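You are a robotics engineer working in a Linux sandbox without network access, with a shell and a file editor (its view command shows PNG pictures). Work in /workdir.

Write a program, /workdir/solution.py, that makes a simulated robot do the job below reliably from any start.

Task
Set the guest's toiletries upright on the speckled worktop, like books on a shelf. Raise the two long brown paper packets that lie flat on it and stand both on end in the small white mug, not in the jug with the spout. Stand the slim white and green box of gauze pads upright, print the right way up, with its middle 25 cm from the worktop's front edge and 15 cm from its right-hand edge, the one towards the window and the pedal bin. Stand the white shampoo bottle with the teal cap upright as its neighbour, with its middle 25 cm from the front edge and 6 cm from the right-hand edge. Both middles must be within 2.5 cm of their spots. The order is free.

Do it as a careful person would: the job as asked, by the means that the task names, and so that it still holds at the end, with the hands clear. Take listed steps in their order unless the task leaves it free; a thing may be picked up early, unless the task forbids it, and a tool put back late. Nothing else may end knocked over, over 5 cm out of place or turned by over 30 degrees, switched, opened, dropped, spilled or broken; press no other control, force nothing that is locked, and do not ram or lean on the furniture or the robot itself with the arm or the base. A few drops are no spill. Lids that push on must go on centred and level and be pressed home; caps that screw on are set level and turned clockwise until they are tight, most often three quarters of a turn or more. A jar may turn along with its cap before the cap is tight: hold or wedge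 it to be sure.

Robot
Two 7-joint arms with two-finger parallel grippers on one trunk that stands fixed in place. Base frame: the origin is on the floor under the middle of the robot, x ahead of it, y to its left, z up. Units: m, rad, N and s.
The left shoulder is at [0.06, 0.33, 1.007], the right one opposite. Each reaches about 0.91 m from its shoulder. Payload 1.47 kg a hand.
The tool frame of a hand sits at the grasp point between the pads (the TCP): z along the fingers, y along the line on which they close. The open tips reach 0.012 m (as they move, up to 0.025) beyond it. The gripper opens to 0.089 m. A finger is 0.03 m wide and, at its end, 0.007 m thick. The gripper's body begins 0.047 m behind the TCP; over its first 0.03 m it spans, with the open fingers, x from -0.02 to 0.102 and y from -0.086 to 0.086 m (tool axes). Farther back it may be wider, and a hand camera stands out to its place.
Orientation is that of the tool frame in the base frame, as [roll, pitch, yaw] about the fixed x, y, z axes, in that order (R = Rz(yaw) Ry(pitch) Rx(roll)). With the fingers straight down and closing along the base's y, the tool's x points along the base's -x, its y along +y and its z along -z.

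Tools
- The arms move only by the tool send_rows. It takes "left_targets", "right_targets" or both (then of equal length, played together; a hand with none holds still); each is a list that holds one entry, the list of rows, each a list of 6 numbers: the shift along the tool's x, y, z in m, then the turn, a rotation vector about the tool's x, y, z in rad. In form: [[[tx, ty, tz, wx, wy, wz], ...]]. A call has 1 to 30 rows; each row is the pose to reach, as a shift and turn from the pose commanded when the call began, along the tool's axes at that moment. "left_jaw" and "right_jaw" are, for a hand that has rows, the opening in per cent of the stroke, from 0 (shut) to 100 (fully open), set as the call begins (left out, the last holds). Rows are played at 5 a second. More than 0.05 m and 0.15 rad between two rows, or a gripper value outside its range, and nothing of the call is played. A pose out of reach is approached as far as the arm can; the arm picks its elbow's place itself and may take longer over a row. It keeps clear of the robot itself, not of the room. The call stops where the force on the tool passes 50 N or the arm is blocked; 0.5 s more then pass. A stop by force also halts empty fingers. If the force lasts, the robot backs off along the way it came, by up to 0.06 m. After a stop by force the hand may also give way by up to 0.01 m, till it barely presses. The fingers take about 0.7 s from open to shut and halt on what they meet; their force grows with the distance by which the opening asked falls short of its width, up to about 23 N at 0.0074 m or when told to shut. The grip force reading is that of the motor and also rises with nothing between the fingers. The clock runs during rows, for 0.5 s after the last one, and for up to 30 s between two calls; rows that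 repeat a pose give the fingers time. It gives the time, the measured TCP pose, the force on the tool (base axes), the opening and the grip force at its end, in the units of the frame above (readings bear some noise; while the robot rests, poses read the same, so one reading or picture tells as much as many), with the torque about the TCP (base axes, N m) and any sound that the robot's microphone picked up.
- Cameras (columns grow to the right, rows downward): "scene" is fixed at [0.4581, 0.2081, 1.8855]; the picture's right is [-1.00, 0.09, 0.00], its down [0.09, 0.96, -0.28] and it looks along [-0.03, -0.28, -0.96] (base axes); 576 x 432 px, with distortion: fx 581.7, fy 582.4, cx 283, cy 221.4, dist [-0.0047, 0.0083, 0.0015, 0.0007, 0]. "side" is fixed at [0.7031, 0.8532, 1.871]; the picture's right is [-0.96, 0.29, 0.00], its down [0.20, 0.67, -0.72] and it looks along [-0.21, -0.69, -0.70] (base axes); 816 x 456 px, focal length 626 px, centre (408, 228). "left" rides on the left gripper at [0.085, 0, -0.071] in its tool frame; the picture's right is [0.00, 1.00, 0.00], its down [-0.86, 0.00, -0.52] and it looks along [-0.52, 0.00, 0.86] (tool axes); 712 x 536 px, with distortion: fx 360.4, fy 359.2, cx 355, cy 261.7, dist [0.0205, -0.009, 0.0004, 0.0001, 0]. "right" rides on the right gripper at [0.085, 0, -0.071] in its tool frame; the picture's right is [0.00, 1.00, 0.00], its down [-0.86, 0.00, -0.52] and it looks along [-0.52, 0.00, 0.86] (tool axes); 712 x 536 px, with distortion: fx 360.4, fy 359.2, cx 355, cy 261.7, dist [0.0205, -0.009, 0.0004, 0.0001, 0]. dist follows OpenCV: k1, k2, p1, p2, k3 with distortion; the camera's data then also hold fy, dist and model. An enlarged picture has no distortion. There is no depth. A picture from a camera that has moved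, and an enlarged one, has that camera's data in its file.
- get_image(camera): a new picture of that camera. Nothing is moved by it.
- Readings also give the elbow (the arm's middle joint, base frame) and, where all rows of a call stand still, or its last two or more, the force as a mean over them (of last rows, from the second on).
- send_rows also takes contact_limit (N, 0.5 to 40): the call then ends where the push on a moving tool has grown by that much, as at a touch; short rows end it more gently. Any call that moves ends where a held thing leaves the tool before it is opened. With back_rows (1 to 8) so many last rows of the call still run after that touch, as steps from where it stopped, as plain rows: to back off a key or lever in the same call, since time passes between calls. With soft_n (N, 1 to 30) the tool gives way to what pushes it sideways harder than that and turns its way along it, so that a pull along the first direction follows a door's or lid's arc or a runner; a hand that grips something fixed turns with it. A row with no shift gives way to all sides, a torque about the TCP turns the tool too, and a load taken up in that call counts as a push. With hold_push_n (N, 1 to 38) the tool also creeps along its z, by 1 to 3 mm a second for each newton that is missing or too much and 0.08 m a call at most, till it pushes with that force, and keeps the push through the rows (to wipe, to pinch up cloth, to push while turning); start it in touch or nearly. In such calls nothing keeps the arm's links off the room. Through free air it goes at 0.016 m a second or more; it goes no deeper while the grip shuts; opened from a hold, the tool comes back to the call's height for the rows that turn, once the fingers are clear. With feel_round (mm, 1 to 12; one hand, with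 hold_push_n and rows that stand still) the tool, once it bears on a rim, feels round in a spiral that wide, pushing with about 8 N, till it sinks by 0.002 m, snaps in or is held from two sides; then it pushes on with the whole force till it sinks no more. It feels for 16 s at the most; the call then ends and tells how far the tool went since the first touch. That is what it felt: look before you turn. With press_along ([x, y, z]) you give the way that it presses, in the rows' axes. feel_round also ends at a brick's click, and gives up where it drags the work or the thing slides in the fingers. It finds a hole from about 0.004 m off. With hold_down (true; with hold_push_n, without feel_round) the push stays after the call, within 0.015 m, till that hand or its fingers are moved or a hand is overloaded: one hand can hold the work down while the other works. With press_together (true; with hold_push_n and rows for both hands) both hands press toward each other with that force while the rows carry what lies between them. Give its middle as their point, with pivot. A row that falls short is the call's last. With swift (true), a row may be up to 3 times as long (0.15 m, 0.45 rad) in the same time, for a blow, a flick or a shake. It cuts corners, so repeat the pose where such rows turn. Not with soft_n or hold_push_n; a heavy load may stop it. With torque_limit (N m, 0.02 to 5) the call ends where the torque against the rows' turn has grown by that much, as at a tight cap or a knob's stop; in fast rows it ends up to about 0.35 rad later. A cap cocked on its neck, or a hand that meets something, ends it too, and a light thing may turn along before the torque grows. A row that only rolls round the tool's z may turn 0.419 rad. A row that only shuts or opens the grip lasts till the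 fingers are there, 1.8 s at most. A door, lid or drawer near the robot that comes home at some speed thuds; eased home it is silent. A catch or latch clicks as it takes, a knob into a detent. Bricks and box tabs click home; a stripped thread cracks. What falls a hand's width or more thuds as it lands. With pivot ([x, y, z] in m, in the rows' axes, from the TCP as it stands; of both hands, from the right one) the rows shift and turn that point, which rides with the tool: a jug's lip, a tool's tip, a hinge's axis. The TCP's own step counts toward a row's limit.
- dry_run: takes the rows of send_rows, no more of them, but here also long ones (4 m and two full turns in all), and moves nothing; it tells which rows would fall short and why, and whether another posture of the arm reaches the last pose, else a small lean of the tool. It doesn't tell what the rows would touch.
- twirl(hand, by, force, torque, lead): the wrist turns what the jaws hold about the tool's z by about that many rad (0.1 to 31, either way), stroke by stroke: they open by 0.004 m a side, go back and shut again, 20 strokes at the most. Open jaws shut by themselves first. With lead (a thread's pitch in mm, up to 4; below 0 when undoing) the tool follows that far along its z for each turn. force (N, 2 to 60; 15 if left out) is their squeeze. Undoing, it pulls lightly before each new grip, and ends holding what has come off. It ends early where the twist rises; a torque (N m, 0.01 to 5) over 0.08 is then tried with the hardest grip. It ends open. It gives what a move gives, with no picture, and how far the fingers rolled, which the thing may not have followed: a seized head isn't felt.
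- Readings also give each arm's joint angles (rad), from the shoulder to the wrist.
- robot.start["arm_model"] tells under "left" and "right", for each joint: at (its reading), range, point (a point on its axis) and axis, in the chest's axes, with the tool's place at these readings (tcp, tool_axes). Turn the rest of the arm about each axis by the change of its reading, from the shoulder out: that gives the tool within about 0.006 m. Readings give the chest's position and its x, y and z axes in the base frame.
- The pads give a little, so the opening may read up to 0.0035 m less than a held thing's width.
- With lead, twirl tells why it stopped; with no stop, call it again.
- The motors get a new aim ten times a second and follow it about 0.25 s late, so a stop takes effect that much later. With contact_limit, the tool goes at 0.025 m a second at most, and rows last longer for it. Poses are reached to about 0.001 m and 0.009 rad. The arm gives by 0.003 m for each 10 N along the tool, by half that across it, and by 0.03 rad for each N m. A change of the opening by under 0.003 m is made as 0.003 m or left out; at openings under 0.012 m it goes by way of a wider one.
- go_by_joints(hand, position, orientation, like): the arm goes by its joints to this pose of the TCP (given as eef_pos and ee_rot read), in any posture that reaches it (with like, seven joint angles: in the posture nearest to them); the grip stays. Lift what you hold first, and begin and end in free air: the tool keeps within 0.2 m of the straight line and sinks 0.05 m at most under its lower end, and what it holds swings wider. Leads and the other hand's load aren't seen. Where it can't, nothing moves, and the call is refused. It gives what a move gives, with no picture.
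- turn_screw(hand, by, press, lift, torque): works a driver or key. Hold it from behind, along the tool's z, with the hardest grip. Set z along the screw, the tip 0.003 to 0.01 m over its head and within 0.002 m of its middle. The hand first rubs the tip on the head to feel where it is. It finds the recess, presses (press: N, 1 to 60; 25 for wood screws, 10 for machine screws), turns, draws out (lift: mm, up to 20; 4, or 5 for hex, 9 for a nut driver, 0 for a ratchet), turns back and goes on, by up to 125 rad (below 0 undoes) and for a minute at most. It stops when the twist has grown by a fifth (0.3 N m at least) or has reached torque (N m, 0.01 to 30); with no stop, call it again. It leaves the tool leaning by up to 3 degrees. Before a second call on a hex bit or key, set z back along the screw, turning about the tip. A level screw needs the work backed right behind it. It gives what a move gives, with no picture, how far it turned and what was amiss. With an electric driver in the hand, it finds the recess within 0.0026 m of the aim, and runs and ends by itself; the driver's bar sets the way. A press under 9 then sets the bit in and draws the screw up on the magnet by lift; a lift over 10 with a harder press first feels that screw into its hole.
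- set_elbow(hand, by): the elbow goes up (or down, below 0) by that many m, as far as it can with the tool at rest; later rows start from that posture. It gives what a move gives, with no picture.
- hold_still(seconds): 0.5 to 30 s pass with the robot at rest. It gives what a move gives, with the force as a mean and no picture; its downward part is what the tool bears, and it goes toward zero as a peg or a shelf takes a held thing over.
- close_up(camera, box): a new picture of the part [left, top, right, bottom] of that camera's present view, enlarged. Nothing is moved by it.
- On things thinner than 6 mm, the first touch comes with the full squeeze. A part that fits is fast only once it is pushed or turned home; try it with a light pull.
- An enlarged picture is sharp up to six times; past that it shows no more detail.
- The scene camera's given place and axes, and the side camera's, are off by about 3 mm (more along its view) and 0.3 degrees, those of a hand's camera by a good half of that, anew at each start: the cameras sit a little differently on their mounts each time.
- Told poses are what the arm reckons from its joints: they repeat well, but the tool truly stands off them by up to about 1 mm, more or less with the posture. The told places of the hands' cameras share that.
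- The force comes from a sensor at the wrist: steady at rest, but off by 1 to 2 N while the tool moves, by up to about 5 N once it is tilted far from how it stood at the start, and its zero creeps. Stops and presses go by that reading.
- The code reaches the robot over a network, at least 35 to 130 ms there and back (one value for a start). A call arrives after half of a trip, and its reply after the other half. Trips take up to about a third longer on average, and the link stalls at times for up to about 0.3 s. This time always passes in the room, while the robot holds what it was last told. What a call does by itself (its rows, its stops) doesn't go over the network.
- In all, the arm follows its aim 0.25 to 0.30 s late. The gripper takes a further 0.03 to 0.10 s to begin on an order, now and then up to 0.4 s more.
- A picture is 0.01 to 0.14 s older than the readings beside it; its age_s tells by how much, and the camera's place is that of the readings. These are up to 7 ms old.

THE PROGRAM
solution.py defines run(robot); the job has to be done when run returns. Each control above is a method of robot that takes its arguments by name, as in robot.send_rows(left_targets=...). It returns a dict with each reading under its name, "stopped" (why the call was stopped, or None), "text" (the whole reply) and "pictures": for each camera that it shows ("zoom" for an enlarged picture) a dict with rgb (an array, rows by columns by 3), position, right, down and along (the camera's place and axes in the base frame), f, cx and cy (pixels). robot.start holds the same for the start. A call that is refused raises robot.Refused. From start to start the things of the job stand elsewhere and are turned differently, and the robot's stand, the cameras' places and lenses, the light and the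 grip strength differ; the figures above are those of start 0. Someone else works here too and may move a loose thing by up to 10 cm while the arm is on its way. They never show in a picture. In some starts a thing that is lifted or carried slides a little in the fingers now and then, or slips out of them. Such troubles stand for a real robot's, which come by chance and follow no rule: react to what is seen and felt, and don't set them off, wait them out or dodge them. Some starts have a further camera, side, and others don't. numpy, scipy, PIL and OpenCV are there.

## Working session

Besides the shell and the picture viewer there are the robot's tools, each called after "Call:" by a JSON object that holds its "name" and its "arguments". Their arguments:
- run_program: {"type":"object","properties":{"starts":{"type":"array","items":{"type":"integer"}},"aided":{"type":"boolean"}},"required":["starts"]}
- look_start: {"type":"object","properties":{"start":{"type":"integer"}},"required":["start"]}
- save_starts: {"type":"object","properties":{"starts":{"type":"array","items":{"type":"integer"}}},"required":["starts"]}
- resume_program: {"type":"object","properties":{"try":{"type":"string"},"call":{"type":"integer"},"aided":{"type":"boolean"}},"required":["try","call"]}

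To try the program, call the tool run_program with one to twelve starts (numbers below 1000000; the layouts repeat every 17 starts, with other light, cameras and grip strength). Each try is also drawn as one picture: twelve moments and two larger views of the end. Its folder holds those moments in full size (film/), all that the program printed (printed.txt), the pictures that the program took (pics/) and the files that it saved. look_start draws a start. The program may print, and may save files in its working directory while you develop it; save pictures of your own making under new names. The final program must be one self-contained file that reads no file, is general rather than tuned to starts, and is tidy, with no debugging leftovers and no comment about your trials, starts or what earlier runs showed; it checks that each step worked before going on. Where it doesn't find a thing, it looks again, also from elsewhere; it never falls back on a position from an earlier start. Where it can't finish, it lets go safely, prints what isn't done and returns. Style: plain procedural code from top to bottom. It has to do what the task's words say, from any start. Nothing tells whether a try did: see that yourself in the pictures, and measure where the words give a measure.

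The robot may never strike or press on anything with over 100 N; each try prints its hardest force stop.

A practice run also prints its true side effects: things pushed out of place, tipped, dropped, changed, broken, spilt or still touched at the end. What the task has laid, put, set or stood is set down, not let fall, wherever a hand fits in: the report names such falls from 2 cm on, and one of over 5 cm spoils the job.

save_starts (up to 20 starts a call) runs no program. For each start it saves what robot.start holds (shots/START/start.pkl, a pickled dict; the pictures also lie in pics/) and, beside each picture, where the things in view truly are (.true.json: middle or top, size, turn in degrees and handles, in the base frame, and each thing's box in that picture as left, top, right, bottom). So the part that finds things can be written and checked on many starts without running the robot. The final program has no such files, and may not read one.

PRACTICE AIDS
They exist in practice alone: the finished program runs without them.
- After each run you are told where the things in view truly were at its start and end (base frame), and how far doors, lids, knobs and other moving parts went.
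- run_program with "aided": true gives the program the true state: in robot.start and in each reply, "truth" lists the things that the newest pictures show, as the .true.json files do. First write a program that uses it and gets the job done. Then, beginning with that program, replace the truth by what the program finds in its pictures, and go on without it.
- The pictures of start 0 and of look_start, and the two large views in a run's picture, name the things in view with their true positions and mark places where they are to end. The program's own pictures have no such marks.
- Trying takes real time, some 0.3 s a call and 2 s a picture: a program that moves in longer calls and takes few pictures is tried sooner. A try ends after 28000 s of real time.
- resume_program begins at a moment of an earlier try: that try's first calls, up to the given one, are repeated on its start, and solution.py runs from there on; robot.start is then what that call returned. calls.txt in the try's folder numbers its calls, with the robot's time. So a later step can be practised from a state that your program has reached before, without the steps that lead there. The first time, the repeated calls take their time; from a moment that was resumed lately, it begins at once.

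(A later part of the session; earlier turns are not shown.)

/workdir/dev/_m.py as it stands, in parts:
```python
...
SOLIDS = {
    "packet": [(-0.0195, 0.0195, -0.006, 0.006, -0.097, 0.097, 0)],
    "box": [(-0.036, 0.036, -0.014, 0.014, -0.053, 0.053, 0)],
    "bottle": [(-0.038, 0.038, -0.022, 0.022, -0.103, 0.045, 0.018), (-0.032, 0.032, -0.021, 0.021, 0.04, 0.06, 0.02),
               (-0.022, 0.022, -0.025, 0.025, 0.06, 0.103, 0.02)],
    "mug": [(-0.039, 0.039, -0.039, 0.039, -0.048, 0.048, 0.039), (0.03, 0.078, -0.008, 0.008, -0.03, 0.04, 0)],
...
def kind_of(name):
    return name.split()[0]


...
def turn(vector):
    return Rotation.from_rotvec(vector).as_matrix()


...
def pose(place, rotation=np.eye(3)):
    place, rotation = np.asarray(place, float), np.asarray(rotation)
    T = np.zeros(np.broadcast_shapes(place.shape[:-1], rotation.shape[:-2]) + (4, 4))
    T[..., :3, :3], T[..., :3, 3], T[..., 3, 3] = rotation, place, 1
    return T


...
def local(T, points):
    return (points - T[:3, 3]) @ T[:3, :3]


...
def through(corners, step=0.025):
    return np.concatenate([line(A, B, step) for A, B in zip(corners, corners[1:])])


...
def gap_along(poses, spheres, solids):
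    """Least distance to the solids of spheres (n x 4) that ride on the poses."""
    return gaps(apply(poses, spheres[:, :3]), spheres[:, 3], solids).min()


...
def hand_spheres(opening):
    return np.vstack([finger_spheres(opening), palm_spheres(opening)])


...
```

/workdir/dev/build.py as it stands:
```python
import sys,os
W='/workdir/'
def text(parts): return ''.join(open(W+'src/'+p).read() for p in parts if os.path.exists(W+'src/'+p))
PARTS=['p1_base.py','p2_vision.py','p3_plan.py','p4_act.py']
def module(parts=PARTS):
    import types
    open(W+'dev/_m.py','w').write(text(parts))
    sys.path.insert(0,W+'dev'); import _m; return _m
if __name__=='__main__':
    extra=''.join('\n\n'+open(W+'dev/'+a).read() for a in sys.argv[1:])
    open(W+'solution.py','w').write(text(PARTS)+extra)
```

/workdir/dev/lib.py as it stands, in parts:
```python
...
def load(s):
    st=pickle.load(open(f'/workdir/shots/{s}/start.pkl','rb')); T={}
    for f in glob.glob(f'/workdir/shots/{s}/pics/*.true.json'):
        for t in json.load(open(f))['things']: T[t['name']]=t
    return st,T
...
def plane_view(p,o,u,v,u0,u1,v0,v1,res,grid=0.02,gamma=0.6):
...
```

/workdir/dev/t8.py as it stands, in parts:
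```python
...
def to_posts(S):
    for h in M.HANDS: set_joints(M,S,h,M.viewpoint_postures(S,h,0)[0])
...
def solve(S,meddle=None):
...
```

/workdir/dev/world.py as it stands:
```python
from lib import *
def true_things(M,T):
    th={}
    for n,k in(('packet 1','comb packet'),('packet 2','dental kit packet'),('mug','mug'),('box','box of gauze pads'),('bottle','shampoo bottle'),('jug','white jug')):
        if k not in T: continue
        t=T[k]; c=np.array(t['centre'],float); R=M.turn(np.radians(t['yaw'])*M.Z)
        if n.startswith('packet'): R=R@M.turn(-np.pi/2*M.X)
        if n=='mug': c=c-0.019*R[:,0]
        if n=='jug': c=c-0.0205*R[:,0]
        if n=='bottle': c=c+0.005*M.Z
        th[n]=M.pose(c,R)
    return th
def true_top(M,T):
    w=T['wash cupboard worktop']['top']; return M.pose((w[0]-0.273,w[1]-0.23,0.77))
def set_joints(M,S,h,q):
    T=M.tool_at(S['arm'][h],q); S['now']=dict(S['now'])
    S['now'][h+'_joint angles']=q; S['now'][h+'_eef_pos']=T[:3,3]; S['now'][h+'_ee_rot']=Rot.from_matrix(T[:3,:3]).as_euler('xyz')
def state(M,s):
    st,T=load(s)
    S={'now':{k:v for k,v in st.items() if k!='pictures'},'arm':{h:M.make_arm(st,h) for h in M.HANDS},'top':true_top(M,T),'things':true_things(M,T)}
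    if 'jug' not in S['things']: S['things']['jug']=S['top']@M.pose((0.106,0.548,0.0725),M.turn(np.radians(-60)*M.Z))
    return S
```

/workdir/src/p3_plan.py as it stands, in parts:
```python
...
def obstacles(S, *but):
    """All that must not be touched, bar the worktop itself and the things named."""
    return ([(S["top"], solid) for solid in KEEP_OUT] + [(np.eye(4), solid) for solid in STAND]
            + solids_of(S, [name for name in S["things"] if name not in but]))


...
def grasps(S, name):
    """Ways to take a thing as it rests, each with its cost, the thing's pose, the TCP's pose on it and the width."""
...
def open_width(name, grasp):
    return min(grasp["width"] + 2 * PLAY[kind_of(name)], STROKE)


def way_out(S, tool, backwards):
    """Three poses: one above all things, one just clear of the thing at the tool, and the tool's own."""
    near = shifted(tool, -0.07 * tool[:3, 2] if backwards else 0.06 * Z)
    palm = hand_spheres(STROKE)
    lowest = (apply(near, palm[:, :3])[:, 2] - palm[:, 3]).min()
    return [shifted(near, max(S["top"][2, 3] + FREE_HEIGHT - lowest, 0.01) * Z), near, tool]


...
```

```bash
cd /workdir/dev; cp ../solution.py final_candidate_3.py; python build.py hook.py; cat t12.py; cat ../src/p1_base.py
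```

```text
from t8 import *
for seed in map(int,sys.argv[1:]):
    rng=np.random.default_rng(seed); S=state(M,seed%17); to_posts(S); th=S['things']; when=rng.integers(4)
    def meddle(S,p,k):
        if k!=when: return False
        name='mug' if p['name'] in M.PACKETS and rng.random()<0.25 and not any(M.in_mug(S,n) for n in M.PACKETS) else p['name']
        for _ in range(999):
            T=M.pose(th[name][:3,3]+rng.uniform(0.05,0.1)*M.heading(np.array(rng.uniform(0,6.3))),M.turn(rng.uniform(-.5,.5)*M.Z)@th[name][:3,:3])
            uv=M.local(S['top'],M.apply(T,M.thing_spheres(name)[:,:3]))[:,:2]
            if M.gap_along(T,M.thing_spheres(name),M.obstacles(S,name))>0.008 and uv.min()>0.02 and uv[:,1].max()<0.46: th[name]=T; break
        return True
    t=time.time(); ok,out=solve(S,meddle); ok or pickle.dump(S,open(f'fail_move{seed}.pkl','wb'))
    print(seed,ok,[o.split(':')[0].replace('packet ','p')+('*' if 'PARK' in o else '') for o in out],'%.0fs'%(time.time()-t),flush=True)
"""Stand two packets in the mug, and the gauze box and the shampoo bottle on their spots.

The program looks the worktop over with the hand cameras, plans one move with a model of the arms
and the room, carries it out with further looks on the way, and repeats until all is in place.

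Poses are 4 x 4 matrices in the base frame. A thing's frame sits at its middle, with x across its
wide side (or towards its handle), y across its thin side and z along its height. The worktop's
frame sits on its front right corner, with x towards the wall and y to the left.
"""
import itertools

import cv2
import numpy as np
from scipy.spatial.distance import cdist
from scipy.spatial.transform import Rotation

X, Y, Z = np.eye(3)
HANDS = ("left", "right")
PACKETS = ("packet 1", "packet 2")
TO_DO = ("box", "bottle") + PACKETS
THINGS = TO_DO + ("mug", "jug")
STROKE = 0.0888
CAMERA_PLACE = np.array([0.085, 0, -0.071])

WORKTOP_HEIGHT, WORKTOP_WIDTH, WORKTOP_DEPTH = 0.77, 0.46, 0.546
SPOTS = {"box": (0.25, 0.15), "bottle": (0.25, 0.06)}
SIZE = {"packet": (0.039, 0.011, 0.1925), "box": (0.072, 0.026, 0.105), "bottle": (0.076, 0.044, 0.205),
        "mug": (0.078, 0.078, 0.095), "jug": (0.12, 0.12, 0.145)}
MUG_BORE, MUG_FLOOR = 0.035, 0.007

# Solids are given as x from, x to, y from, y to, z from, z to and the radius of the upright edges.
SOLIDS = {
    "packet": [(-0.0195, 0.0195, -0.006, 0.006, -0.097, 0.097, 0)],
    "box": [(-0.036, 0.036, -0.014, 0.014, -0.053, 0.053, 0)],
    "bottle": [(-0.038, 0.038, -0.022, 0.022, -0.103, 0.045, 0.018), (-0.032, 0.032, -0.021, 0.021, 0.04, 0.06, 0.02),
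               (-0.022, 0.022, -0.025, 0.025, 0.06, 0.103, 0.02)],
    "mug": [(-0.039, 0.039, -0.039, 0.039, -0.048, 0.048, 0.039), (0.03, 0.078, -0.008, 0.008, -0.03, 0.04, 0)],
    "jug": [(-0.066, 0.06, -0.06, 0.06, -0.073, 0.073, 0.06), (0.05, 0.098, -0.008, 0.008, -0.05, 0.06, 0)],
}
FURNITURE = [(0, 0.55, 0, 1.0, -0.8, 0, 0)]
KEEP_OUT = [
    (0.42, 0.6, 0, 0.5, 0, 0.3, 0),           # back strip of the worktop, where other bottles are kept
    (0.26, 0.6, 0.46, 1.0, 0, 0.25, 0.06),    # kettle corner of the next unit
    (0.34, 0.41, 0.425, 0.5, 0, 0.25, 0.02),  # kettle handle
    (0.16, 0.3, 0.47, 0.7, 0, 0.04, 0),       # sponge
    (0.34, 0.6, 0.04, 0.9, 0.565, 1.2, 0),    # shelf
    (0.54, 1.0, -1, 2, -1, 2, 0),             # back wall
    (-2, 1, -1, -0.39, -1, 2, 0),             # window wall
    (-0.33, 0.38, -1, -0.35, 0.29, 0.35, 0),  # window sill
    (-1.5, -0.54, -1, -0.04, -1, 2, 0),       # tall cupboard
]
STAND = [(-0.17, 0.17, -0.45, 0.45, 0.6, 0.75, 0), (-0.15, -0.07, -0.04, 0.04, 0.7, 2.0, 0.04),
         (-0.2, 0.02, -0.1, 0.1, 1.5, 2.0, 0.05)]

# Spheres round the right arm when it points straight up: link, centre from the shoulder, radius.
ARM_SPHERES = [
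    (0, 0, 0, -0.2, 0.05), (0, 0, 0, -0.1, 0.05), (0, 0, 0, 0, 0.06),
    (1, 0, 0.075, 0, 0.06), (1, 0, 0.075, 0.06, 0.055), (1, 0, 0.03, 0.12, 0.06), (1, 0, 0, 0.18, 0.055),
    (2, 0.02, 0.01, 0.25, 0.06), (2, 0.052, 0.04, 0.293, 0.06), (2, 0.052, -0.02, 0.293, 0.06),
    (3, 0.052, -0.085, 0.293, 0.06), (3, 0.015, -0.08, 0.33, 0.056), (3, -0.025, -0.07, 0.37, 0.056),
    (3, -0.025, -0.03, 0.42, 0.056), (3, -0.025, 0, 0.46, 0.05), (4, -0.025, 0, 0.515, 0.048),
    (4, -0.025, -0.045, 0.555, 0.04), (4, -0.025, -0.07, 0.595, 0.038), (4, -0.025, -0.062, 0.635, 0.044),
    (5, -0.025, -0.015, 0.635, 0.046), (5, -0.025, 0.03, 0.635, 0.048), (5, -0.062, 0.01, 0.655, 0.05),
    (5, -0.101, 0, 0.625, 0.044), (5, -0.101, 0, 0.67, 0.044), (5, -0.101, 0, 0.715, 0.046),
]


# ---------------------------------------------------------------- geometry

def kind_of(name):
    return name.split()[0]


def without(things, name):
    return {other: T for other, T in things.items() if other != name}


def unit(v):
    return v / np.maximum(np.linalg.norm(v, axis=-1, keepdims=True), 1e-9)


def heading(angle):
    return np.stack([np.cos(angle), np.sin(angle), np.zeros_like(angle, float)], -1)


def turn(vector):
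    return Rotation.from_rotvec(vector).as_matrix()


def axes(z, x):
    """Rotation with the given z axis, and its x axis as near to x as can be."""
    z = unit(np.asarray(z, float))
    x = unit(x - z * np.sum(x * z, -1, keepdims=True))
    return np.stack([x, np.cross(z, x), np.broadcast_to(z, x.shape)], -1)


def pose(place, rotation=np.eye(3)):
    place, rotation = np.asarray(place, float), np.asarray(rotation)
    T = np.zeros(np.broadcast_shapes(place.shape[:-1], rotation.shape[:-2]) + (4, 4))
    T[..., :3, :3], T[..., :3, 3], T[..., 3, 3] = rotation, place, 1
    return T


def shifted(T, by):
    return pose(T[:3, 3] + by, T[:3, :3])


def at_height(T, z):
    return shifted(T, (z - T[2, 3]) * Z)


def apply(T, points):
    """Points (n x 3) under one pose or many."""
    return np.asarray(points) @ np.swapaxes(T[..., :3, :3], -1, -2) + T[..., None, :3, 3]


def local(T, points):
    return (points - T[:3, 3]) @ T[:3, :3]


def apart(A, B):
    """Distance and angle between two poses."""
    return np.linalg.norm(A[:3, 3] - B[:3, 3]), Rotation.from_matrix(A[:3, :3].T @ B[:3, :3]).magnitude()


def grid(*ranges):
    return np.stack(np.meshgrid(*ranges, indexing="ij"), -1).reshape(-1, len(ranges)).astype(float)


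def line(A, B, step=0.025, long_way=False, least=0):
    """Poses in even steps from just after A up to B, and more than the least number of them."""
    spin = Rotation.from_matrix(A[:3, :3].T @ B[:3, :3]).as_rotvec()
    if long_way:
        spin = spin - 2 * np.pi * unit(spin)
    shift = B[:3, 3] - A[:3, 3]
    count = int(max(np.linalg.norm(shift) / step, np.linalg.norm(spin) / 0.1, least)) + 1
    share = np.arange(1, count + 1)[:, None] / count
    return pose(A[:3, 3] + share * shift, A[:3, :3] @ turn(share * spin))


def through(corners, step=0.025):
    return np.concatenate([line(A, B, step) for A, B in zip(corners, corners[1:])])


def gaps(points, radii, solids):
    """Distance from each sphere to the nearest of the solids, a list of (frame, solid)."""
    frames, sizes = np.array([frame for frame, _ in solids]), np.array([solid for _, solid in solids])
    low, high, rounding = sizes[:, None, 0:6:2], sizes[:, None, 1:6:2], sizes[:, None, 6]
    inside = (points.reshape(-1, 3) - frames[:, None, :3, 3]) @ frames[:, :3, :3]
    out = np.abs(inside - (low + high) / 2) - (high - low) / 2
    a, b, c = out[..., 0] + rounding, out[..., 1] + rounding, out[..., 2]
    side = np.sqrt(np.maximum(a, 0) ** 2 + np.maximum(b, 0) ** 2) + np.minimum(np.maximum(a, b), 0) - rounding
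    whole = np.sqrt(np.maximum(side, 0) ** 2 + np.maximum(c, 0) ** 2) + np.minimum(np.maximum(side, c), 0)
    return whole.min(0).reshape(points.shape[:-1]) - radii


def gap_along(poses, spheres, solids):
    """Least distance to the solids of spheres (n x 4) that ride on the poses."""
    return gaps(apply(poses, spheres[:, :3]), spheres[:, 3], solids).min()


def half_height(name, T):
    """How far a thing reaches below its middle."""
    return np.abs(T[2, :3]) @ SIZE[kind_of(name)] / 2


def mug_floor(mug):
    return mug[:3, 3] + (MUG_FLOOR - SIZE["mug"][2] / 2) * Z


def thing_spheres(name):
    """Spheres that fill a thing."""
    wide, thin, tall = SIZE[kind_of(name)]
    radius = thin / 2
    across, along = wide / 2 - radius, tall / 2 - min(radius, 0.02)
    centres = grid(np.linspace(-across, across, 3), [0], np.linspace(-along, along, int(tall / 0.018)))
    return np.c_[centres, np.full(len(centres), radius)]


# ---------------------------------------------------------------- model of the robot

def tip_reach(opening):
    """How far the finger tips stand beyond the TCP; they swing forward as they shut."""
    return np.sqrt(0.055 ** 2 - (opening / 2 - 0.009) ** 2) - 0.03


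def finger_spheres(opening):
    tip = tip_reach(opening)
    return np.array([(x, side * (opening / 2 + out), tip - back, out) for side in (-1, 1) for x in (-0.01, 0, 0.01)
                     for back, out in ((0.004, 0.005), (0.014, 0.006), (0.025, 0.0075), (0.036, 0.008))])


def palm_spheres(opening):
    """The gripper without its fingers: links, body, camera and the box on its back."""
    tip, half = tip_reach(opening), opening / 2
    spheres = [(x, side * (half + out), tip - back, 0.011) for side in (-1, 1) for x in (-0.006, 0.006)
               for out, back in ((0.014, 0.045), (0.023, 0.062), (0.032, 0.08))]
    spheres += [(x, y, -0.062, 0.019) for x in (-0.005, 0.016) for y in (-0.037, -0.012, 0.012, 0.037)]
    spheres += [(x, y, z, radius) for x, z, radius in ((0.003, -0.085, 0.033), (0, -0.12, 0.039))
                for y in (-0.024, 0, 0.024)]
    spheres += [(-0.043, y, z, 0.018) for y in (-0.009, 0.009) for z in (-0.09, -0.11)]
    spheres += [(0.092, 0, -0.083, 0.021), (0.068, 0, -0.1, 0.012), (0.048, 0, -0.113, 0.012), (0, 0, -0.168, 0.054)]
    return np.array(spheres)


def hand_spheres(opening):
    return np.vstack([finger_spheres(opening), palm_spheres(opening)])


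def make_arm(start, hand):
    model = start["arm_model"][hand]
    chest = pose(start["chest position"], np.array(start["chest axes"]).T)
    points, along = apply(chest, model["point"]), unit(np.array(model["axis"]) @ chest[:3, :3].T)
    twist = np.zeros((7, 4, 4))
    twist[:, :3, :3] = np.cross(np.eye(3), along[:, None])
    twist[:, :3, 3] = np.cross(points, along)
    limits = np.array(model["range"]) + (0.15, -0.15)
    limits[3], limits[5] = (0.5, 2.7), (-0.9, 2.5)
    arm = {"at": np.array(model["at"]), "twist": twist, "twist2": twist @ twist, "points": points, "along": along,
           "limits": limits, "tool": chest @ pose(model["tcp"], axes(model["tool_axes"][2], model["tool_axes"][0]))}
    table = np.array(ARM_SPHERES) * (1, 1, -1 if hand == "left" else 1, 1, 1)
    arm["link"], arm["radii"] = table[:, 0].astype(int), table[:, 4]
    upright = np.linalg.inv(links(arm, np.zeros(7)))[arm["link"]]
    arm["centres"] = np.einsum("nij,nj->ni", upright, np.c_[table[:, 1:4] + points[0], np.ones(len(table))])
    return arm


def links(arm, joints):
    """How each link has moved from where the arm's model shows it."""
    angle = (joints - arm["at"])[..., None, None]
    moves = np.eye(4) + np.sin(angle) * arm["twist"] + (1 - np.cos(angle)) * arm["twist2"]
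    for i in range(1, 7):
        moves[..., i, :, :] = moves[..., i - 1, :, :] @ moves[..., i, :, :]
    return moves


def tool_at(arm, joints):
    return links(arm, joints)[..., 6, :, :] @ arm["tool"]


def arm_centres(arm, joints):
    return np.einsum("...nij,nj->...ni", links(arm, joints)[..., arm["link"], :3, :], arm["centres"])


def step_towards(arm, joints, goal):
    """The least joint motion towards a tool pose, as the arm itself would choose it, and the miss before it."""
    moves = links(arm, joints)
    tool = moves[6] @ arm["tool"]
    along = np.einsum("nij,nj->ni", moves[:, :3, :3], arm["along"])
    points = np.einsum("nij,nj->ni", moves[:, :3, :3], arm["points"]) + moves[:, :3, 3]
    jacobian = np.vstack([np.cross(along, tool[:3, 3] - points).T, along.T])
    miss = np.r_[goal[:3, 3] - tool[:3, 3], cv2.Rodrigues(goal[:3, :3] @ tool[:3, :3].T)[0].ravel()]
    step = jacobian.T @ np.linalg.solve(jacobian @ jacobian.T + 1e-5 * np.eye(6), miss)
    return step, np.linalg.norm(miss)


def follow(arm, joints, path, ease=0):
    """The joint angles along a path, or None if the arm cannot follow it smoothly."""
    trail = []
    for goal in path:
        before = joints
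        for _ in range(2):
            step, miss = step_towards(arm, joints, goal)
            joints = joints + step
        if miss > 0.03 or np.abs(joints - before).max() > 0.3 or not within_limits(arm, joints, before, ease):
            return None
        trail.append(joints)
    return np.array(trail)


def within_limits(arm, joints, before=None, ease=0):
    """Whether the joints are within their limits, widened by ease, or at least on their way back from before."""
    low, high = (arm["limits"] + (-ease, ease)).T
    if before is not None:
        low, high = np.minimum(low, before - 0.01), np.maximum(high, before + 0.01)
    return bool(np.all((joints >= low) & (joints <= high)))


def postures(arm, goal):
    """Joint angles that reach a tool pose, with the elbow upright and swung to either side."""
    wrist = goal[:3, 3] - 0.25 * goal[:3, 2] - arm["points"][0]
    facing = np.arctan2(wrist[1], wrist[0]) * np.sign(arm["along"][0, 2])
    found = []
    for swing in (0, -0.7, 0.7, -1.3, 1.3):
        joints = np.array([facing - swing, 0.1, swing, 1.8, 0, 1.0, 0])
        roll = tool_at(arm, joints)[:3, :3].T @ goal[:3, 0]
        joints[6] = np.arctan2(roll[1], roll[0]) * np.sign(arm["along"][6] @ arm["tool"][:3, 2])
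        for _ in range(25):
            step, miss = step_towards(arm, joints, goal)
            joints = joints + step * min(1, 0.4 / (np.abs(step).max() + 1e-9))
            if miss < 1e-4:
                break
        joints[6] = (joints[6] + np.pi) % (2 * np.pi) - np.pi
        if miss < 1e-3 and within_limits(arm, joints) and all(np.abs(joints - q).max() > 0.25 for q in found):
            found.append(joints)
    return found


def robot_spheres(S, hand):
    """Spheres round an arm and its hand as they stand now."""
    arm, palm = S["arm"][hand], hand_spheres(S["now"][hand + "_opening"])
    return np.vstack([np.c_[arm_centres(arm, joints_of(S, hand)), arm["radii"]],
                      np.c_[apply(tool_of(S, hand), palm[:, :3]), palm[:, 3]]])


def joints_of(S, hand):
    return np.array(S["now"][hand + "_joint angles"])


def tool_of(S, hand):
    return pose(S["now"][hand + "_eef_pos"], Rotation.from_euler("xyz", S["now"][hand + "_ee_rot"]).as_matrix())
```

Call:
{"name": "run_program", "arguments": {"starts": [204]}}

```text
start 204: the program ran to its end; ended at 285 s after 169 calls; force stops 0; side effects: none; picture: runs/031_start204/film.png
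truly, at the start (base frame, m): dental kit packet middle [0.489, 0.103, 0.776], turned 92.0 degrees; mug middle [0.664, 0.041, 0.817], turned 100.0 degrees; comb packet middle [0.428, -0.065, 0.774], turned -106.0 degrees; shampoo bottle middle [0.356, -0.22, 0.867], turned -90.0 degrees; wash cupboard worktop top [0.609, -0.062, 0.77], turned -90.0 degrees; box of gauze pads middle [0.46, -0.155, 0.822], turned 0.0 degrees; shampoo bottle flip lid middle [0.356, -0.22, 0.97], turned to -0.0 degrees (shut 0.0, open 150.0); white jug middle [0.45, 0.242, 0.843], turned -60.0 degrees; kettle switch middle [0.613, 0.227, 0.808], turned to 0.0 degrees (shut 0.0, open 14.0); sponge middle [0.565, 0.25, 0.786]; kettle lid middle [0.711, 0.279, 0.985], turned to -0.0 degrees (shut 0.0, open 82.0); lid middle [0.8, 0.0, 1.036], turned -90.0 degrees; shower gel bottle flip lid middle [0.8, -0.25, 0.95], turned to -0.0 degrees (shut 0.0, open 150.0); kettle middle [0.71, 0.251, 0.884], turned -90.0 degrees
truly, at the end (base frame, m): dental kit packet middle [0.698, 0.021, 0.874], turned -99.0 degrees; mug middle [0.665, 0.041, 0.817], turned 103.0 degrees; comb packet middle [0.639, 0.025, 0.871], turned 87.0 degrees; shampoo bottle middle [0.58, -0.226, 0.867], turned 1.0 degrees; wash cupboard worktop top [0.609, -0.062, 0.77], turned -90.0 degrees; box of gauze pads middle [0.581, -0.14, 0.822], turned -1.0 degrees; shampoo bottle flip lid middle [0.58, -0.226, 0.97], turned to -0.0 degrees (shut 0.0, open 150.0); white jug middle [0.45, 0.242, 0.843], turned -60.0 degrees; kettle lid middle [0.711, 0.279, 0.985], turned to -0.0 degrees (shut 0.0, open 82.0)
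truly, parts that move: shampoo bottle flip lid turns from 0 (shut) to 150 (open) degrees: -0 at the start, -0 to -0 on the way, -0 at the end; kettle switch turns from 0 (shut) to 14 (open) degrees: 0 at the start, 0 to 0 on the way, 0 at the end; kettle lid turns from 0 (shut) to 82 (open) degrees: -0 at the start, -0 to -0 on the way, -0 at the end; shower gel bottle flip lid turns from 0 (shut) to 150 (open) degrees: -0 at the start, -0 to -0 on the way, -0 at the end; wash cupboard drawer slides from 0 (shut) to 415 (open) mm: 0 at the start, 0 to 0 on the way, 0 at the end; top drawer unit drawer slides from 0 (shut) to 415 (open) mm: 0 at the start, 0 to 0 on the way, 0 at the end
Both packets stand in the mug, box and bottle on their spots.
['box', 'bottle', 'packet 1', 'packet 2', 'none'] cpu 54 looks 29 leans [10, 9]
```

```bash
cd /workdir/dev; cat t8.py; cat t10.py; awk '{print}' ../runs/030_start204/calls.txt | cut -c1-110 | sed -n 100,330p | awk 'NR%1==0' | grep -v get_image | head -150
```

```text
import build; M=build.module()
from world import *
import time,sys,collections
np.set_printoptions(precision=2,suppress=True,linewidth=200)
def to_posts(S):
    for h in M.HANDS: set_joints(M,S,h,M.viewpoint_postures(S,h,0)[0])
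def desc(S,p):
    g=p['grasp']; t=g['thing']@g['on']; e=p['place']@g['on']
    az=lambda T: np.degrees(np.arctan2(T[1,2],T[0,2])); tl=lambda T: np.degrees(np.arccos(-T[2,2]))*(1 if T[2,0]>=0 else -1)
    return f"{p['name']}:{p['hand'][0]} c{g['cost']:.1f} az{az(t):.0f}/{tl(t):.0f}->{az(e):.0f}/{tl(e):.0f}"
def solve(S,meddle=None):
    S['tries']=dict.fromkeys(M.TO_DO,0); S['aside']=[]; S['grips']=[]; S['held']=None; S['fell']=dict.fromkeys(M.TO_DO,False); out=[]
    for k in range(13):
        if all(M.is_done(S,n) for n in('box','bottle')+M.PACKETS): return True,out
        t=time.time(); p=M.next_move(S)
        if not p: out.append('NONE %.0fs'%(time.time()-t)); return False,out
        if meddle and meddle(S,p,k): S['tries'][p['name']]+=1; out.append(p['name']+' MOVED:'); continue
        S['things'][p['name']]=p['place']; S['tries'][p['name']]+=1
        if p['spare']: S['aside'].append(p['name'])
        out.append(desc(S,p)+('' if M.is_done(S,p['name']) else ' PARK')+' %.0fs'%(time.time()-t))
    return False,out
if __name__=='__main__':
  for s in map(int,sys.argv[1:]):
    S=state(M,s)
    for i in (1,0):
        for h in M.HANDS:
            q=M.viewpoint_postures(S,h,i)[0]; r=M.route(S,h,q)
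            if r is None or len(r)>1: print('route',h,i,r and len(r))
            set_joints(M,S,h,q)
    ok,out=solve(S); print(s,ok,' | '.join(out),flush=True)
from t8 import *
# mode: lay box or bottle down at a random place between start and spot, or move one thing by up to 10 cm
mode=sys.argv[1]
for seed in map(int,sys.argv[2:]):
    rng=np.random.default_rng(seed); S=state(M,seed%17); to_posts(S); th=S['things']
    if mode in('box','bottle'):
        name=mode
        if mode=='bottle' and rng.random()<0.7:
            T=M.pose(M.spot_of(S,'box'))
            if M.gap_along(T,M.thing_spheres('box'),M.obstacles(S,'box'))>0.005: th['box']=T
        while True:
            p=th[name][:3,3]+(M.spot_of(S,name)-th[name][:3,3])*rng.random(); a=rng.uniform(0,2*np.pi); R=M.turn(a*M.Z)@M.RESTS['flat']
            T=M.pose(p+R[:,2]*M.SIZE[name][2]/2+rng.normal(size=3)*0.01,R); T=M.at_height(T,0.77+M.half_height(name,T))
            if M.gap_along(T,M.thing_spheres(name),M.obstacles(S,name))>0.0 and M.local(S['top'],T[:3,3])[:2].min()>0.02: break
    else:
        name=rng.choice(['box','bottle','packet 1','packet 2','mug','mug'])
        while True:
            T=M.pose(th[name][:3,3]+rng.uniform(0.05,0.1)*M.heading(np.array(rng.uniform(0,6.3))),M.turn(rng.uniform(-.5,.5)*M.Z)@th[name][:3,:3])
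            uv=M.local(S['top'],M.apply(T,M.thing_spheres(name)[:,:3]))[:,:2]
            if M.gap_along(T,M.thing_spheres(name),M.obstacles(S,name))>0.01 and uv.min()>0.02 and uv[:,1].max()<0.46: break
    th[name]=T; t=time.time()
    ok,out=solve(S); ok or pickle.dump(S,open(f'fail_{mode}{seed}.pkl','wb')); print(seed,name,M.local(S['top'],T[:3,3])[:2],'%.0f'%np.degrees(np.arctan2(T[1,2],T[0,2])),ok,[o.split(':')[0]+('*' if 'PARK' in o else '') for o in out],'%.0fs'%(time.time()-t),flush=True)
100 161.9 s close_up
101 162.1 s close_up
102 164.1 s send_rows
103 168.1 s send_rows
104 169.7 s send_rows
105 171.2 s go_by_joints
106 171.2 s close_up
107 173.6 s go_by_joints
108 175.8 s go_by_joints
109 175.9 s close_up
110 177.9 s go_by_joints
111 179.8 s go_by_joints
112 179.9 s close_up
113 181.9 s go_by_joints
114 183.8 s go_by_joints
115 183.9 s close_up
116 192.6 s go_by_joints
117 194.3 s go_by_joints
118 197.1 s go_by_joints
119 198.7 s send_rows
120 198.8 s close_up
121 198.9 s close_up
122 202.5 s send_rows
123 202.5 s close_up
124 202.7 s close_up
125 204.0 s send_rows
126 207.7 s send_rows
127 207.8 s close_up
128 207.9 s close_up
129 210.3 s send_rows
130 211.7 s send_rows
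131 211.8 s close_up
132 211.9 s close_up
133 218.8 s send_rows
134 222.8 s send_rows
135 222.9 s close_up
136 223.0 s close_up
137 224.8 s send_rows
138 231.5 s send_rows
139 231.5 s close_up
140 231.7 s close_up
141 233.2 s send_rows
142 234.9 s send_rows
143 237.6 s send_rows
144 239.2 s send_rows
145 241.9 s go_by_joints
146 244.6 s go_by_joints
147 244.7 s close_up
148 247.0 s go_by_joints
149 249.2 s go_by_joints
150 249.3 s close_up
151 251.3 s go_by_joints
152 253.2 s go_by_joints
153 253.3 s close_up
154 255.3 s go_by_joints
155 257.2 s go_by_joints
156 257.3 s close_up
157 266.7 s go_by_joints
158 268.2 s go_by_joints
159 270.7 s go_by_joints
160 272.5 s send_rows
161 272.6 s close_up
162 272.7 s close_up
163 275.4 s send_rows
164 275.5 s close_up
165 275.6 s close_up
166 276.9 s send_rows
167 281.0 s send_rows
168 281.1 s close_up
169 281.2 s close_up
170 283.5 s send_rows
171 284.9 s send_rows
172 284.9 s close_up
173 285.1 s close_up
174 288.7 s send_rows
175 288.8 s close_up
176 288.9 s close_up
177 290.8 s send_rows
178 293.3 s send_rows
179 293.4 s close_up
180 293.5 s close_up
181 295.8 s send_rows
182 299.0 s send_rows
183 300.6 s send_rows
184 302.9 s go_by_joints
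185 303.0 s close_up
186 305.0 s go_by_joints
187 306.9 s go_by_joints
188 307.0 s close_up
189 309.3 s go_by_joints
190 311.5 s go_by_joints
191 311.6 s close_up
192 313.9 s go_by_joints
193 316.2 s go_by_joints
194 316.3 s close_up
195 327.2 s go_by_joints
196 329.1 s go_by_joints
197 330.9 s go_by_joints
198 332.5 s send_rows
199 332.6 s close_up
200 332.7 s close_up
201 335.4 s send_rows
202 335.5 s close_up
203 335.6 s close_up
204 336.9 s send_rows
205 341.0 s send_rows
206 341.1 s close_up
207 341.2 s close_up
208 343.5 s send_rows
209 344.9 s send_rows
210 345.0 s close_up
211 345.1 s close_up
212 348.7 s send_rows
213 348.8 s close_up
214 348.9 s close_up
215 350.7 s send_rows
216 353.7 s send_rows
217 353.7 s close_up
218 353.9 s close_up
219 356.0 s send_rows
220 359.2 s send_rows
221 360.8 s send_rows
222 362.5 s go_by_joints
223 362.5 s close_up
224 364.5 s go_by_joints
225 366.5 s go_by_joints
226 366.5 s close_up
227 368.9 s go_by_joints
228 371.1 s go_by_joints
229 371.2 s close_up
230 373.5 s go_by_joints
231 375.8 s go_by_joints
232 375.8 s close_up
233 386.1 s go_by_joints
234 388.5 s go_by_joints
235 390.5 s send_rows
236 390.5 s close_up
237 390.7 s close_up
238 393.4 s send_rows
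239 393.4 s close_up
240 393.6 s close_up
241 394.9 s send_rows
242 399.1 s send_rows
243 399.1 s close_up
244 399.2 s close_up
245 401.6 s send_rows
246 403.0 s send_rows
247 403.1 s close_up
248 403.2 s close_up
249 404.9 s send_rows
```

```bash
cd /workdir/dev; cat world.py | head -60; cat > t14.py <<'E'
from t8 import *
S=state(M,204%17); to_posts(S); th=S['things']
print(S['top'][:3,3]); 
for n,T in th.items(): print(n,T[:3,3].round(3),T[:3,2])
def tp(n,c,yaw):
    c=np.array(c,float); R=M.turn(np.radians(yaw)*M.Z)
    if n.startswith('packet'): R=R@M.turn(-np.pi/2*M.X)
    if n=='mug': c=c-0.019*R[:,0]
    if n=='jug': c=c-0.0205*R[:,0]
    if n=='bottle': c=c+0.005*M.Z
    return M.pose(c,R)
S['top']=M.pose((0.336,-0.292,0.77))
th['packet 1']=tp('packet',(0.543,0.139,0.776),91); th['packet 2']=tp('packet',(0.428,-0.065,0.774),-106)
th['mug']=tp('mug',(0.665,0.041,0.817),102); th['jug']=tp('jug',(0.45,0.242,0.843),-60)
th['box']=tp('box',(0.574,-0.13,0.822),0); th['bottle']=tp('bottle',(0.58,-0.227,0.867),1)
pickle.dump(S,open('s204.pkl','wb'))
name='packet 1'
for g in M.grasps(S,name):
    corners=M.way_out(S,g['thing']@g['on'],g['stands']); path=M.through(corners,0.015); op=M.open_width(name,g)
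    gap=M.gap_along(path,M.hand_spheres(op),M.obstacles(S,name))
    t=g['thing']@g['on']
    if gap>-0.005: print('gap %.3f'%gap,'cost %.2f'%g['cost'],t[:3,3].round(3),'z',t[:3,2],'x',t[:3,0],'top',g['thing'][:3,2])
print(solve(S))
E
export OMP_NUM_THREADS=1 OPENBLAS_NUM_THREADS=1; python t14.py
```

```text
from lib import *
def true_things(M,T):
    th={}
    for n,k in(('packet 1','comb packet'),('packet 2','dental kit packet'),('mug','mug'),('box','box of gauze pads'),('bottle','shampoo bottle'),('jug','white jug')):
        if k not in T: continue
        t=T[k]; c=np.array(t['centre'],float); R=M.turn(np.radians(t['yaw'])*M.Z)
        if n.startswith('packet'): R=R@M.turn(-np.pi/2*M.X)
        if n=='mug': c=c-0.019*R[:,0]
        if n=='jug': c=c-0.0205*R[:,0]
        if n=='bottle': c=c+0.005*M.Z
        th[n]=M.pose(c,R)
    return th
def true_top(M,T):
    w=T['wash cupboard worktop']['top']; return M.pose((w[0]-0.273,w[1]-0.23,0.77))
def set_joints(M,S,h,q):
    T=M.tool_at(S['arm'][h],q); S['now']=dict(S['now'])
    S['now'][h+'_joint angles']=q; S['now'][h+'_eef_pos']=T[:3,3]; S['now'][h+'_ee_rot']=Rot.from_matrix(T[:3,:3]).as_euler('xyz')
def state(M,s):
    st,T=load(s)
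    S={'now':{k:v for k,v in st.items() if k!='pictures'},'arm':{h:M.make_arm(st,h) for h in M.HANDS},'top':true_top(M,T),'things':true_things(M,T)}
    if 'jug' not in S['things']: S['things']['jug']=S['top']@M.pose((0.106,0.548,0.0725),M.turn(np.radians(-60)*M.Z))
    return S
[ 0.34 -0.29  0.77]
packet 1 [ 0.43 -0.07  0.77] [ 0.96 -0.28  0.  ]
packet 2 [0.49 0.1  0.78] [-1.   -0.03  0.  ]
mug [0.67 0.02 0.82] [0. 0. 1.]
box [ 0.46 -0.15  0.82] [0. 0. 1.]
bottle [ 0.36 -0.22  0.87] [0. 0. 1.]
jug [0.44 0.26 0.84] [0. 0. 1.]
(False, ['packet 2:l c0.0 az-16/45->-15/-43 0s', 'box:r c0.6 az0/40->0/40 PARK 1s', 'box:r c0.6 az0/40->0/40 1s', 'NONE 1s'])
```

```bash
cd /workdir/dev; cat > t15.py <<'E'
from t8 import *
S=pickle.load(open('s204.pkl','rb')); name='packet 1'
obs=M.obstacles(S,name); labels=['keep%d'%i for i in range(len(M.KEEP_OUT))]+['stand']*3+[n+str(i) for n in S['things'] if n!=name for i in range(len(M.SOLIDS[M.kind_of(n)]))]
rows=[]
for g in M.grasps(S,name):
    corners=M.way_out(S,g['thing']@g['on'],g['stands']); path=M.through(corners,0.015); op=M.open_width(name,g)
    gs=[M.gap_along(path,M.hand_spheres(op),[o]) for o in obs]; t=g['thing']@g['on']
    rows.append((min(gs),t[:3,3].round(3),t[:3,2].round(2),t[:3,0].round(2),[(l,round(x,3)) for l,x in zip(labels,gs) if x<0.004]))
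for r in sorted(rows,key=lambda r:-r[0])[:16]: print('%.3f'%r[0],*r[1:])
E
export OMP_NUM_THREADS=1 OPENBLAS_NUM_THREADS=1; python t15.py; ls ../runs/030_start204/pics | tail -12
```

```text
-0.006 [0.45 0.14 0.8 ] [ 0.71  0.01 -0.71] [0.71 0.01 0.71] [('jug0', np.float64(-0.006))]
-0.009 [0.57 0.14 0.8 ] [ 0.  0. -1.] [1.   0.02 0.  ] [('keep2', np.float64(-0.003)), ('keep3', np.float64(-0.009))]
-0.009 [0.57 0.14 0.8 ] [ 0.  0. -1.] [-1.   -0.02  0.  ] [('keep3', np.float64(-0.009))]
-0.009 [0.52 0.14 0.8 ] [ 0.  0. -1.] [1.   0.02 0.  ] [('keep3', np.float64(-0.008)), ('jug1', np.float64(-0.009))]
-0.009 [0.58 0.14 0.8 ] [ 0.  0. -1.] [-1.   -0.02  0.  ] [('keep1', np.float64(-0.001)), ('keep3', np.float64(-0.009))]
-0.010 [0.57 0.14 0.8 ] [-0.17 -0.   -0.98] [-0.98 -0.02  0.17] [('keep1', np.float64(-0.01)), ('keep3', np.float64(-0.009))]
-0.011 [0.47 0.14 0.8 ] [ 0.71  0.01 -0.71] [0.71 0.01 0.71] [('jug0', np.float64(-0.011)), ('jug1', np.float64(-0.008))]
-0.011 [0.46 0.14 0.8 ] [ 0.57  0.01 -0.82] [-0.82 -0.01 -0.57] [('jug0', np.float64(-0.011)), ('jug1', np.float64(0.0))]
-0.011 [0.46 0.14 0.8 ] [ 0.57  0.01 -0.82] [0.82 0.01 0.57] [('jug0', np.float64(-0.011)), ('jug1', np.float64(0.0))]
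-0.012 [0.52 0.14 0.8 ] [ 0.  0. -1.] [-1.   -0.02  0.  ] [('keep3', np.float64(-0.008)), ('jug1', np.float64(-0.012))]
-0.013 [0.48 0.14 0.8 ] [ 0.34  0.01 -0.94] [-0.94 -0.02 -0.34] [('keep3', np.float64(-0.002)), ('jug0', np.float64(-0.012)), ('jug1', np.float64(-0.013))]
-0.013 [0.48 0.14 0.8 ] [ 0.42  0.01 -0.91] [0.91 0.02 0.42] [('keep3', np.float64(-0.001)), ('jug0', np.float64(-0.013)), ('jug1', np.float64(-0.012))]
-0.013 [0.47 0.14 0.8 ] [ 0.34  0.01 -0.94] [-0.94 -0.02 -0.34] [('jug0', np.float64(-0.013)), ('jug1', np.float64(-0.005))]
-0.013 [0.6  0.14 0.8 ] [ 0.  0. -1.] [-1.   -0.02  0.  ] [('keep1', np.float64(-0.013)), ('keep3', np.float64(-0.01))]
-0.013 [0.46 0.14 0.8 ] [ 0.42  0.01 -0.91] [0.91 0.02 0.42] [('jug0', np.float64(-0.013)), ('jug1', np.float64(-0.003))]
-0.013 [0.47 0.14 0.8 ] [ 0.57  0.01 -0.82] [-0.82 -0.01 -0.57] [('keep3', np.float64(0.003)), ('jug0', np.float64(-0.013)), ('jug1', np.float64(-0.009))]
344_zoom.json
344_zoom.png
347_zoom.json
347_zoom.png
351_zoom.json
351_zoom.png
354_zoom.json
354_zoom.png
359_zoom.json
359_zoom.png
362_zoom.json
362_zoom.png
```

```bash
cd /workdir/dev; cat lib.py | head -40; cat > t16.py <<'E'
from t8 import *
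for s in range(17):
    st,T=load(s); top=true_top(M,T)
    out=[]
    for k,t in T.items():
        if k in('sponge','kettle','white jug','kettle switch'): out.append((k,M.local(top,np.array(t['centre'])).round(3).tolist(),t.get('size'),t.get('yaw')))
    print(s,out)
E
export OMP_NUM_THREADS=1 OPENBLAS_NUM_THREADS=1; python t16.py
```

```text
import numpy as np, cv2, pickle, json, glob
def load(s):
    st=pickle.load(open(f'/workdir/shots/{s}/start.pkl','rb')); T={}
    for f in glob.glob(f'/workdir/shots/{s}/pics/*.true.json'):
        for t in json.load(open(f))['things']: T[t['name']]=t
    return st,T
def project(p,P):
    P=np.asarray(P,float); d=P-np.asarray(p['position'])
    z=d@np.asarray(p['along']); x=d@np.asarray(p['right'])/z; y=d@np.asarray(p['down'])/z
    k=p.get('dist',None)
    if k is not None:
        r2=x*x+y*y; g=1+k[0]*r2+k[1]*r2*r2+k[4]*r2**3
        x,y=x*g+2*k[2]*x*y+k[3]*(r2+2*x*x), y*g+k[2]*(r2+2*y*y)+2*k[3]*x*y
    return np.stack([p['cx']+p['f']*x,p['cy']+p.get('fy',p['f'])*y],-1)
def ray(p,uv):
    uv=np.asarray(uv,float).reshape(-1,1,2)
    K=np.array([[p['f'],0,p['cx']],[0,p.get('fy',p['f']),p['cy']],[0,0,1]])
    n=cv2.undistortPoints(uv,K,np.asarray(p.get('dist',np.zeros(5)),float)).reshape(-1,2)
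    return n[:,:1]*p['right']+n[:,1:]*p['down']+p['along']
def onplane(p,uv,z):
    r=ray(p,uv); return p['position']+r*((z-p['position'][2])/r[:,2:])
def ortho(p,z,x0,x1,y0,y1,res=0.001):
    xs=np.arange(x1,x0,-res); ys=np.arange(y1,y0,-res)
    X,Y=np.meshgrid(xs,ys,indexing='ij')
    uv=project(p,np.stack([X,Y,np.full_like(X,z)],-1)).astype(np.float32)
    return cv2.remap(p['rgb'],uv[...,0],uv[...,1],cv2.INTER_LINEAR)
from scipy.spatial.transform import Rotation as Rot
def Rm(rpy): return Rot.from_euler('xyz',rpy).as_matrix()
def plane_view(p,o,u,v,u0,u1,v0,v1,res,grid=0.02,gamma=0.6):
    us=np.arange(u0,u1,res); vs=np.arange(v1,v0,-res)
    U,V=np.meshgrid(us,vs)
    P=np.asarray(o)+U[...,None]*np.asarray(u)+V[...,None]*np.asarray(v)
    uv=project(p,P).astype(np.float32)
    im=cv2.remap(p['rgb'],uv[...,0],uv[...,1],cv2.INTER_CUBIC)
    im=(255*(im/255.)**gamma).astype('uint8')[:,:,::-1].copy()
    if grid:
        ov=im.copy()
        for k in range(int(np.ceil(u0/grid)),int(u1/grid)+1):
            x=int((k*grid-u0)/res); cv2.line(ov,(x,0),(x,len(vs)),(0,0,255) if k==0 else (0,255,255),1); cv2.putText(im,str(round(k*grid*1000)),(x+1,10),0,0.33,(0,255,0),1)
        for k in range(int(np.ceil(v0/grid)),int(v1/grid)+1):
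0 [('white jug', [0.114, 0.534, 0.073], [0.161, 0.12, 0.145], -60.0)]
1 [('white jug', [0.114, 0.534, 0.073], [0.161, 0.12, 0.145], -60.0), ('kettle switch', [0.277, 0.519, 0.038], None, None), ('sponge', [0.229, 0.542, 0.016], None, None), ('kettle', [0.374, 0.543, 0.114], [0.219, 0.156, 0.196], -90.0)]
2 [('white jug', [0.114, 0.534, 0.073], [0.161, 0.12, 0.145], -60.0), ('kettle switch', [0.277, 0.519, 0.038], None, None), ('sponge', [0.229, 0.542, 0.016], None, None)]
3 [('white jug', [0.114, 0.534, 0.073], [0.161, 0.12, 0.145], -60.0), ('kettle switch', [0.277, 0.519, 0.038], None, None), ('sponge', [0.229, 0.542, 0.016], None, None), ('kettle', [0.374, 0.543, 0.114], [0.219, 0.156, 0.196], -90.0)]
4 [('white jug', [0.114, 0.534, 0.073], [0.161, 0.12, 0.145], -60.0)]
5 [('white jug', [0.114, 0.534, 0.073], [0.161, 0.12, 0.145], -60.0), ('kettle switch', [0.277, 0.519, 0.038], None, None), ('sponge', [0.229, 0.542, 0.016], None, None), ('kettle', [0.374, 0.543, 0.114], [0.219, 0.156, 0.196], -90.0)]
6 [('white jug', [0.114, 0.534, 0.073], [0.161, 0.12, 0.145], -60.0), ('kettle switch', [0.277, 0.519, 0.038], None, None), ('sponge', [0.229, 0.542, 0.016], None, None)]
7 [('white jug', [0.114, 0.534, 0.073], [0.161, 0.12, 0.145], -60.0), ('kettle switch', [0.277, 0.519, 0.038], None, None), ('sponge', [0.229, 0.542, 0.016], None, None)]
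8 [('white jug', [0.114, 0.534, 0.073], [0.161, 0.12, 0.145], -60.0), ('sponge', [0.229, 0.542, 0.016], None, None), ('kettle switch', [0.277, 0.519, 0.038], None, None), ('kettle', [0.374, 0.543, 0.114], [0.219, 0.156, 0.196], -90.0)]
9 [('white jug', [0.114, 0.534, 0.073], [0.161, 0.12, 0.145], -60.0), ('kettle switch', [0.277, 0.519, 0.038], None, None), ('sponge', [0.229, 0.542, 0.016], None, None)]
10 [('white jug', [0.114, 0.534, 0.073], [0.161, 0.12, 0.145], -60.0), ('kettle switch', [0.277, 0.519, 0.038], None, None), ('sponge', [0.229, 0.542, 0.016], None, None)]
11 [('white jug', [0.114, 0.534, 0.073], [0.161, 0.12, 0.145], -60.0), ('kettle switch', [0.277, 0.519, 0.038], None, None), ('sponge', [0.229, 0.542, 0.016], None, None)]
12 [('white jug', [0.114, 0.534, 0.073], [0.161, 0.12, 0.145], -60.0), ('kettle switch', [0.277, 0.519, 0.038], None, None), ('sponge', [0.229, 0.542, 0.016], None, None)]
13 [('white jug', [0.114, 0.534, 0.073], [0.161, 0.12, 0.145], -60.0), ('kettle switch', [0.277, 0.52, 0.038], None, None), ('sponge', [0.229, 0.542, 0.016], None, None)]
14 [('white jug', [0.114, 0.534, 0.073], [0.161, 0.12, 0.145], -60.0), ('kettle switch', [0.277, 0.519, 0.038], None, None), ('sponge', [0.229, 0.542, 0.016], None, None)]
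15 [('white jug', [0.114, 0.534, 0.073], [0.161, 0.12, 0.145], -60.0), ('sponge', [0.229, 0.542, 0.016], None, None), ('kettle switch', [0.277, 0.519, 0.038], None, None)]
16 [('white jug', [0.114, 0.534, 0.073], [0.161, 0.12, 0.145], -60.0), ('kettle switch', [0.277, 0.52, 0.038], None, None), ('sponge', [0.229, 0.542, 0.016], None, None)]
```

View /workdir/runs/030_start204/pics/354_zoom.png

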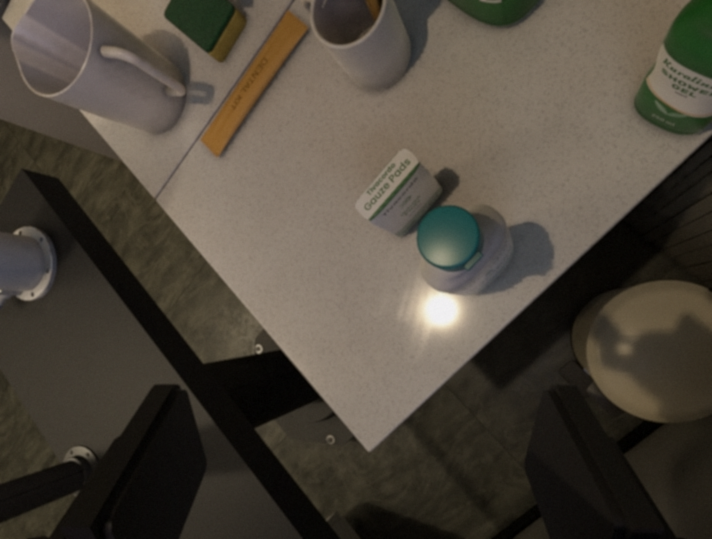

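```bash
cd /workdir/dev; cat > t17.py <<'E'
from lib import *
import glob,os
fs=sorted(glob.glob('../runs/030_start204/pics/*_zoom.json'))
best=[]
for f in fs:
    p=json.load(open(f)); p=p.get('camera',p)
    pos=np.array(p['position']); 
    if p['along'][2]<-0.85 and pos[2]>1.15 and abs(pos[1]-0.13)<0.1: best.append((f,pos))
print(best[-4:])
f=best[-1][0]; p=json.load(open(f)); p={k:(np.array(v) if isinstance(v,list) else v) for k,v in p.items()}
p['rgb']=cv2.imread(f.replace('.json','.png'))[:,:,::-1].copy(); print({k:v for k,v in p.items() if k!='rgb'})
ims=[plane_view(p,(0.336,-0.292,z),(1,0,0),(0,1,0),0.04,0.44,0.36,0.66,0.0007) for z in (0.77,0.802)]
cv2.imwrite('sponge.png',np.hstack(ims))
E
python t17.py
```

```text
[('../runs/030_start204/pics/314_zoom.json', array([0.4542, 0.1111, 1.3203])), ('../runs/030_start204/pics/332_zoom.json', array([0.5856, 0.1603, 1.2695])), ('../runs/030_start204/pics/344_zoom.json', array([0.4543, 0.1114, 1.3192])), ('../runs/030_start204/pics/362_zoom.json', array([0.586 , 0.1601, 1.2689]))]
{'position': array([0.586 , 0.1601, 1.2689]), 'right': array([-0.8314, -0.4803,  0.2795]), 'down': array([-0.5117,  0.8578, -0.048 ]), 'along': array([-0.2167, -0.1829, -0.959 ]), 'f': 410.4, 'cx': 364.3, 'cy': 296.6, 'age_s': 0.093}
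```

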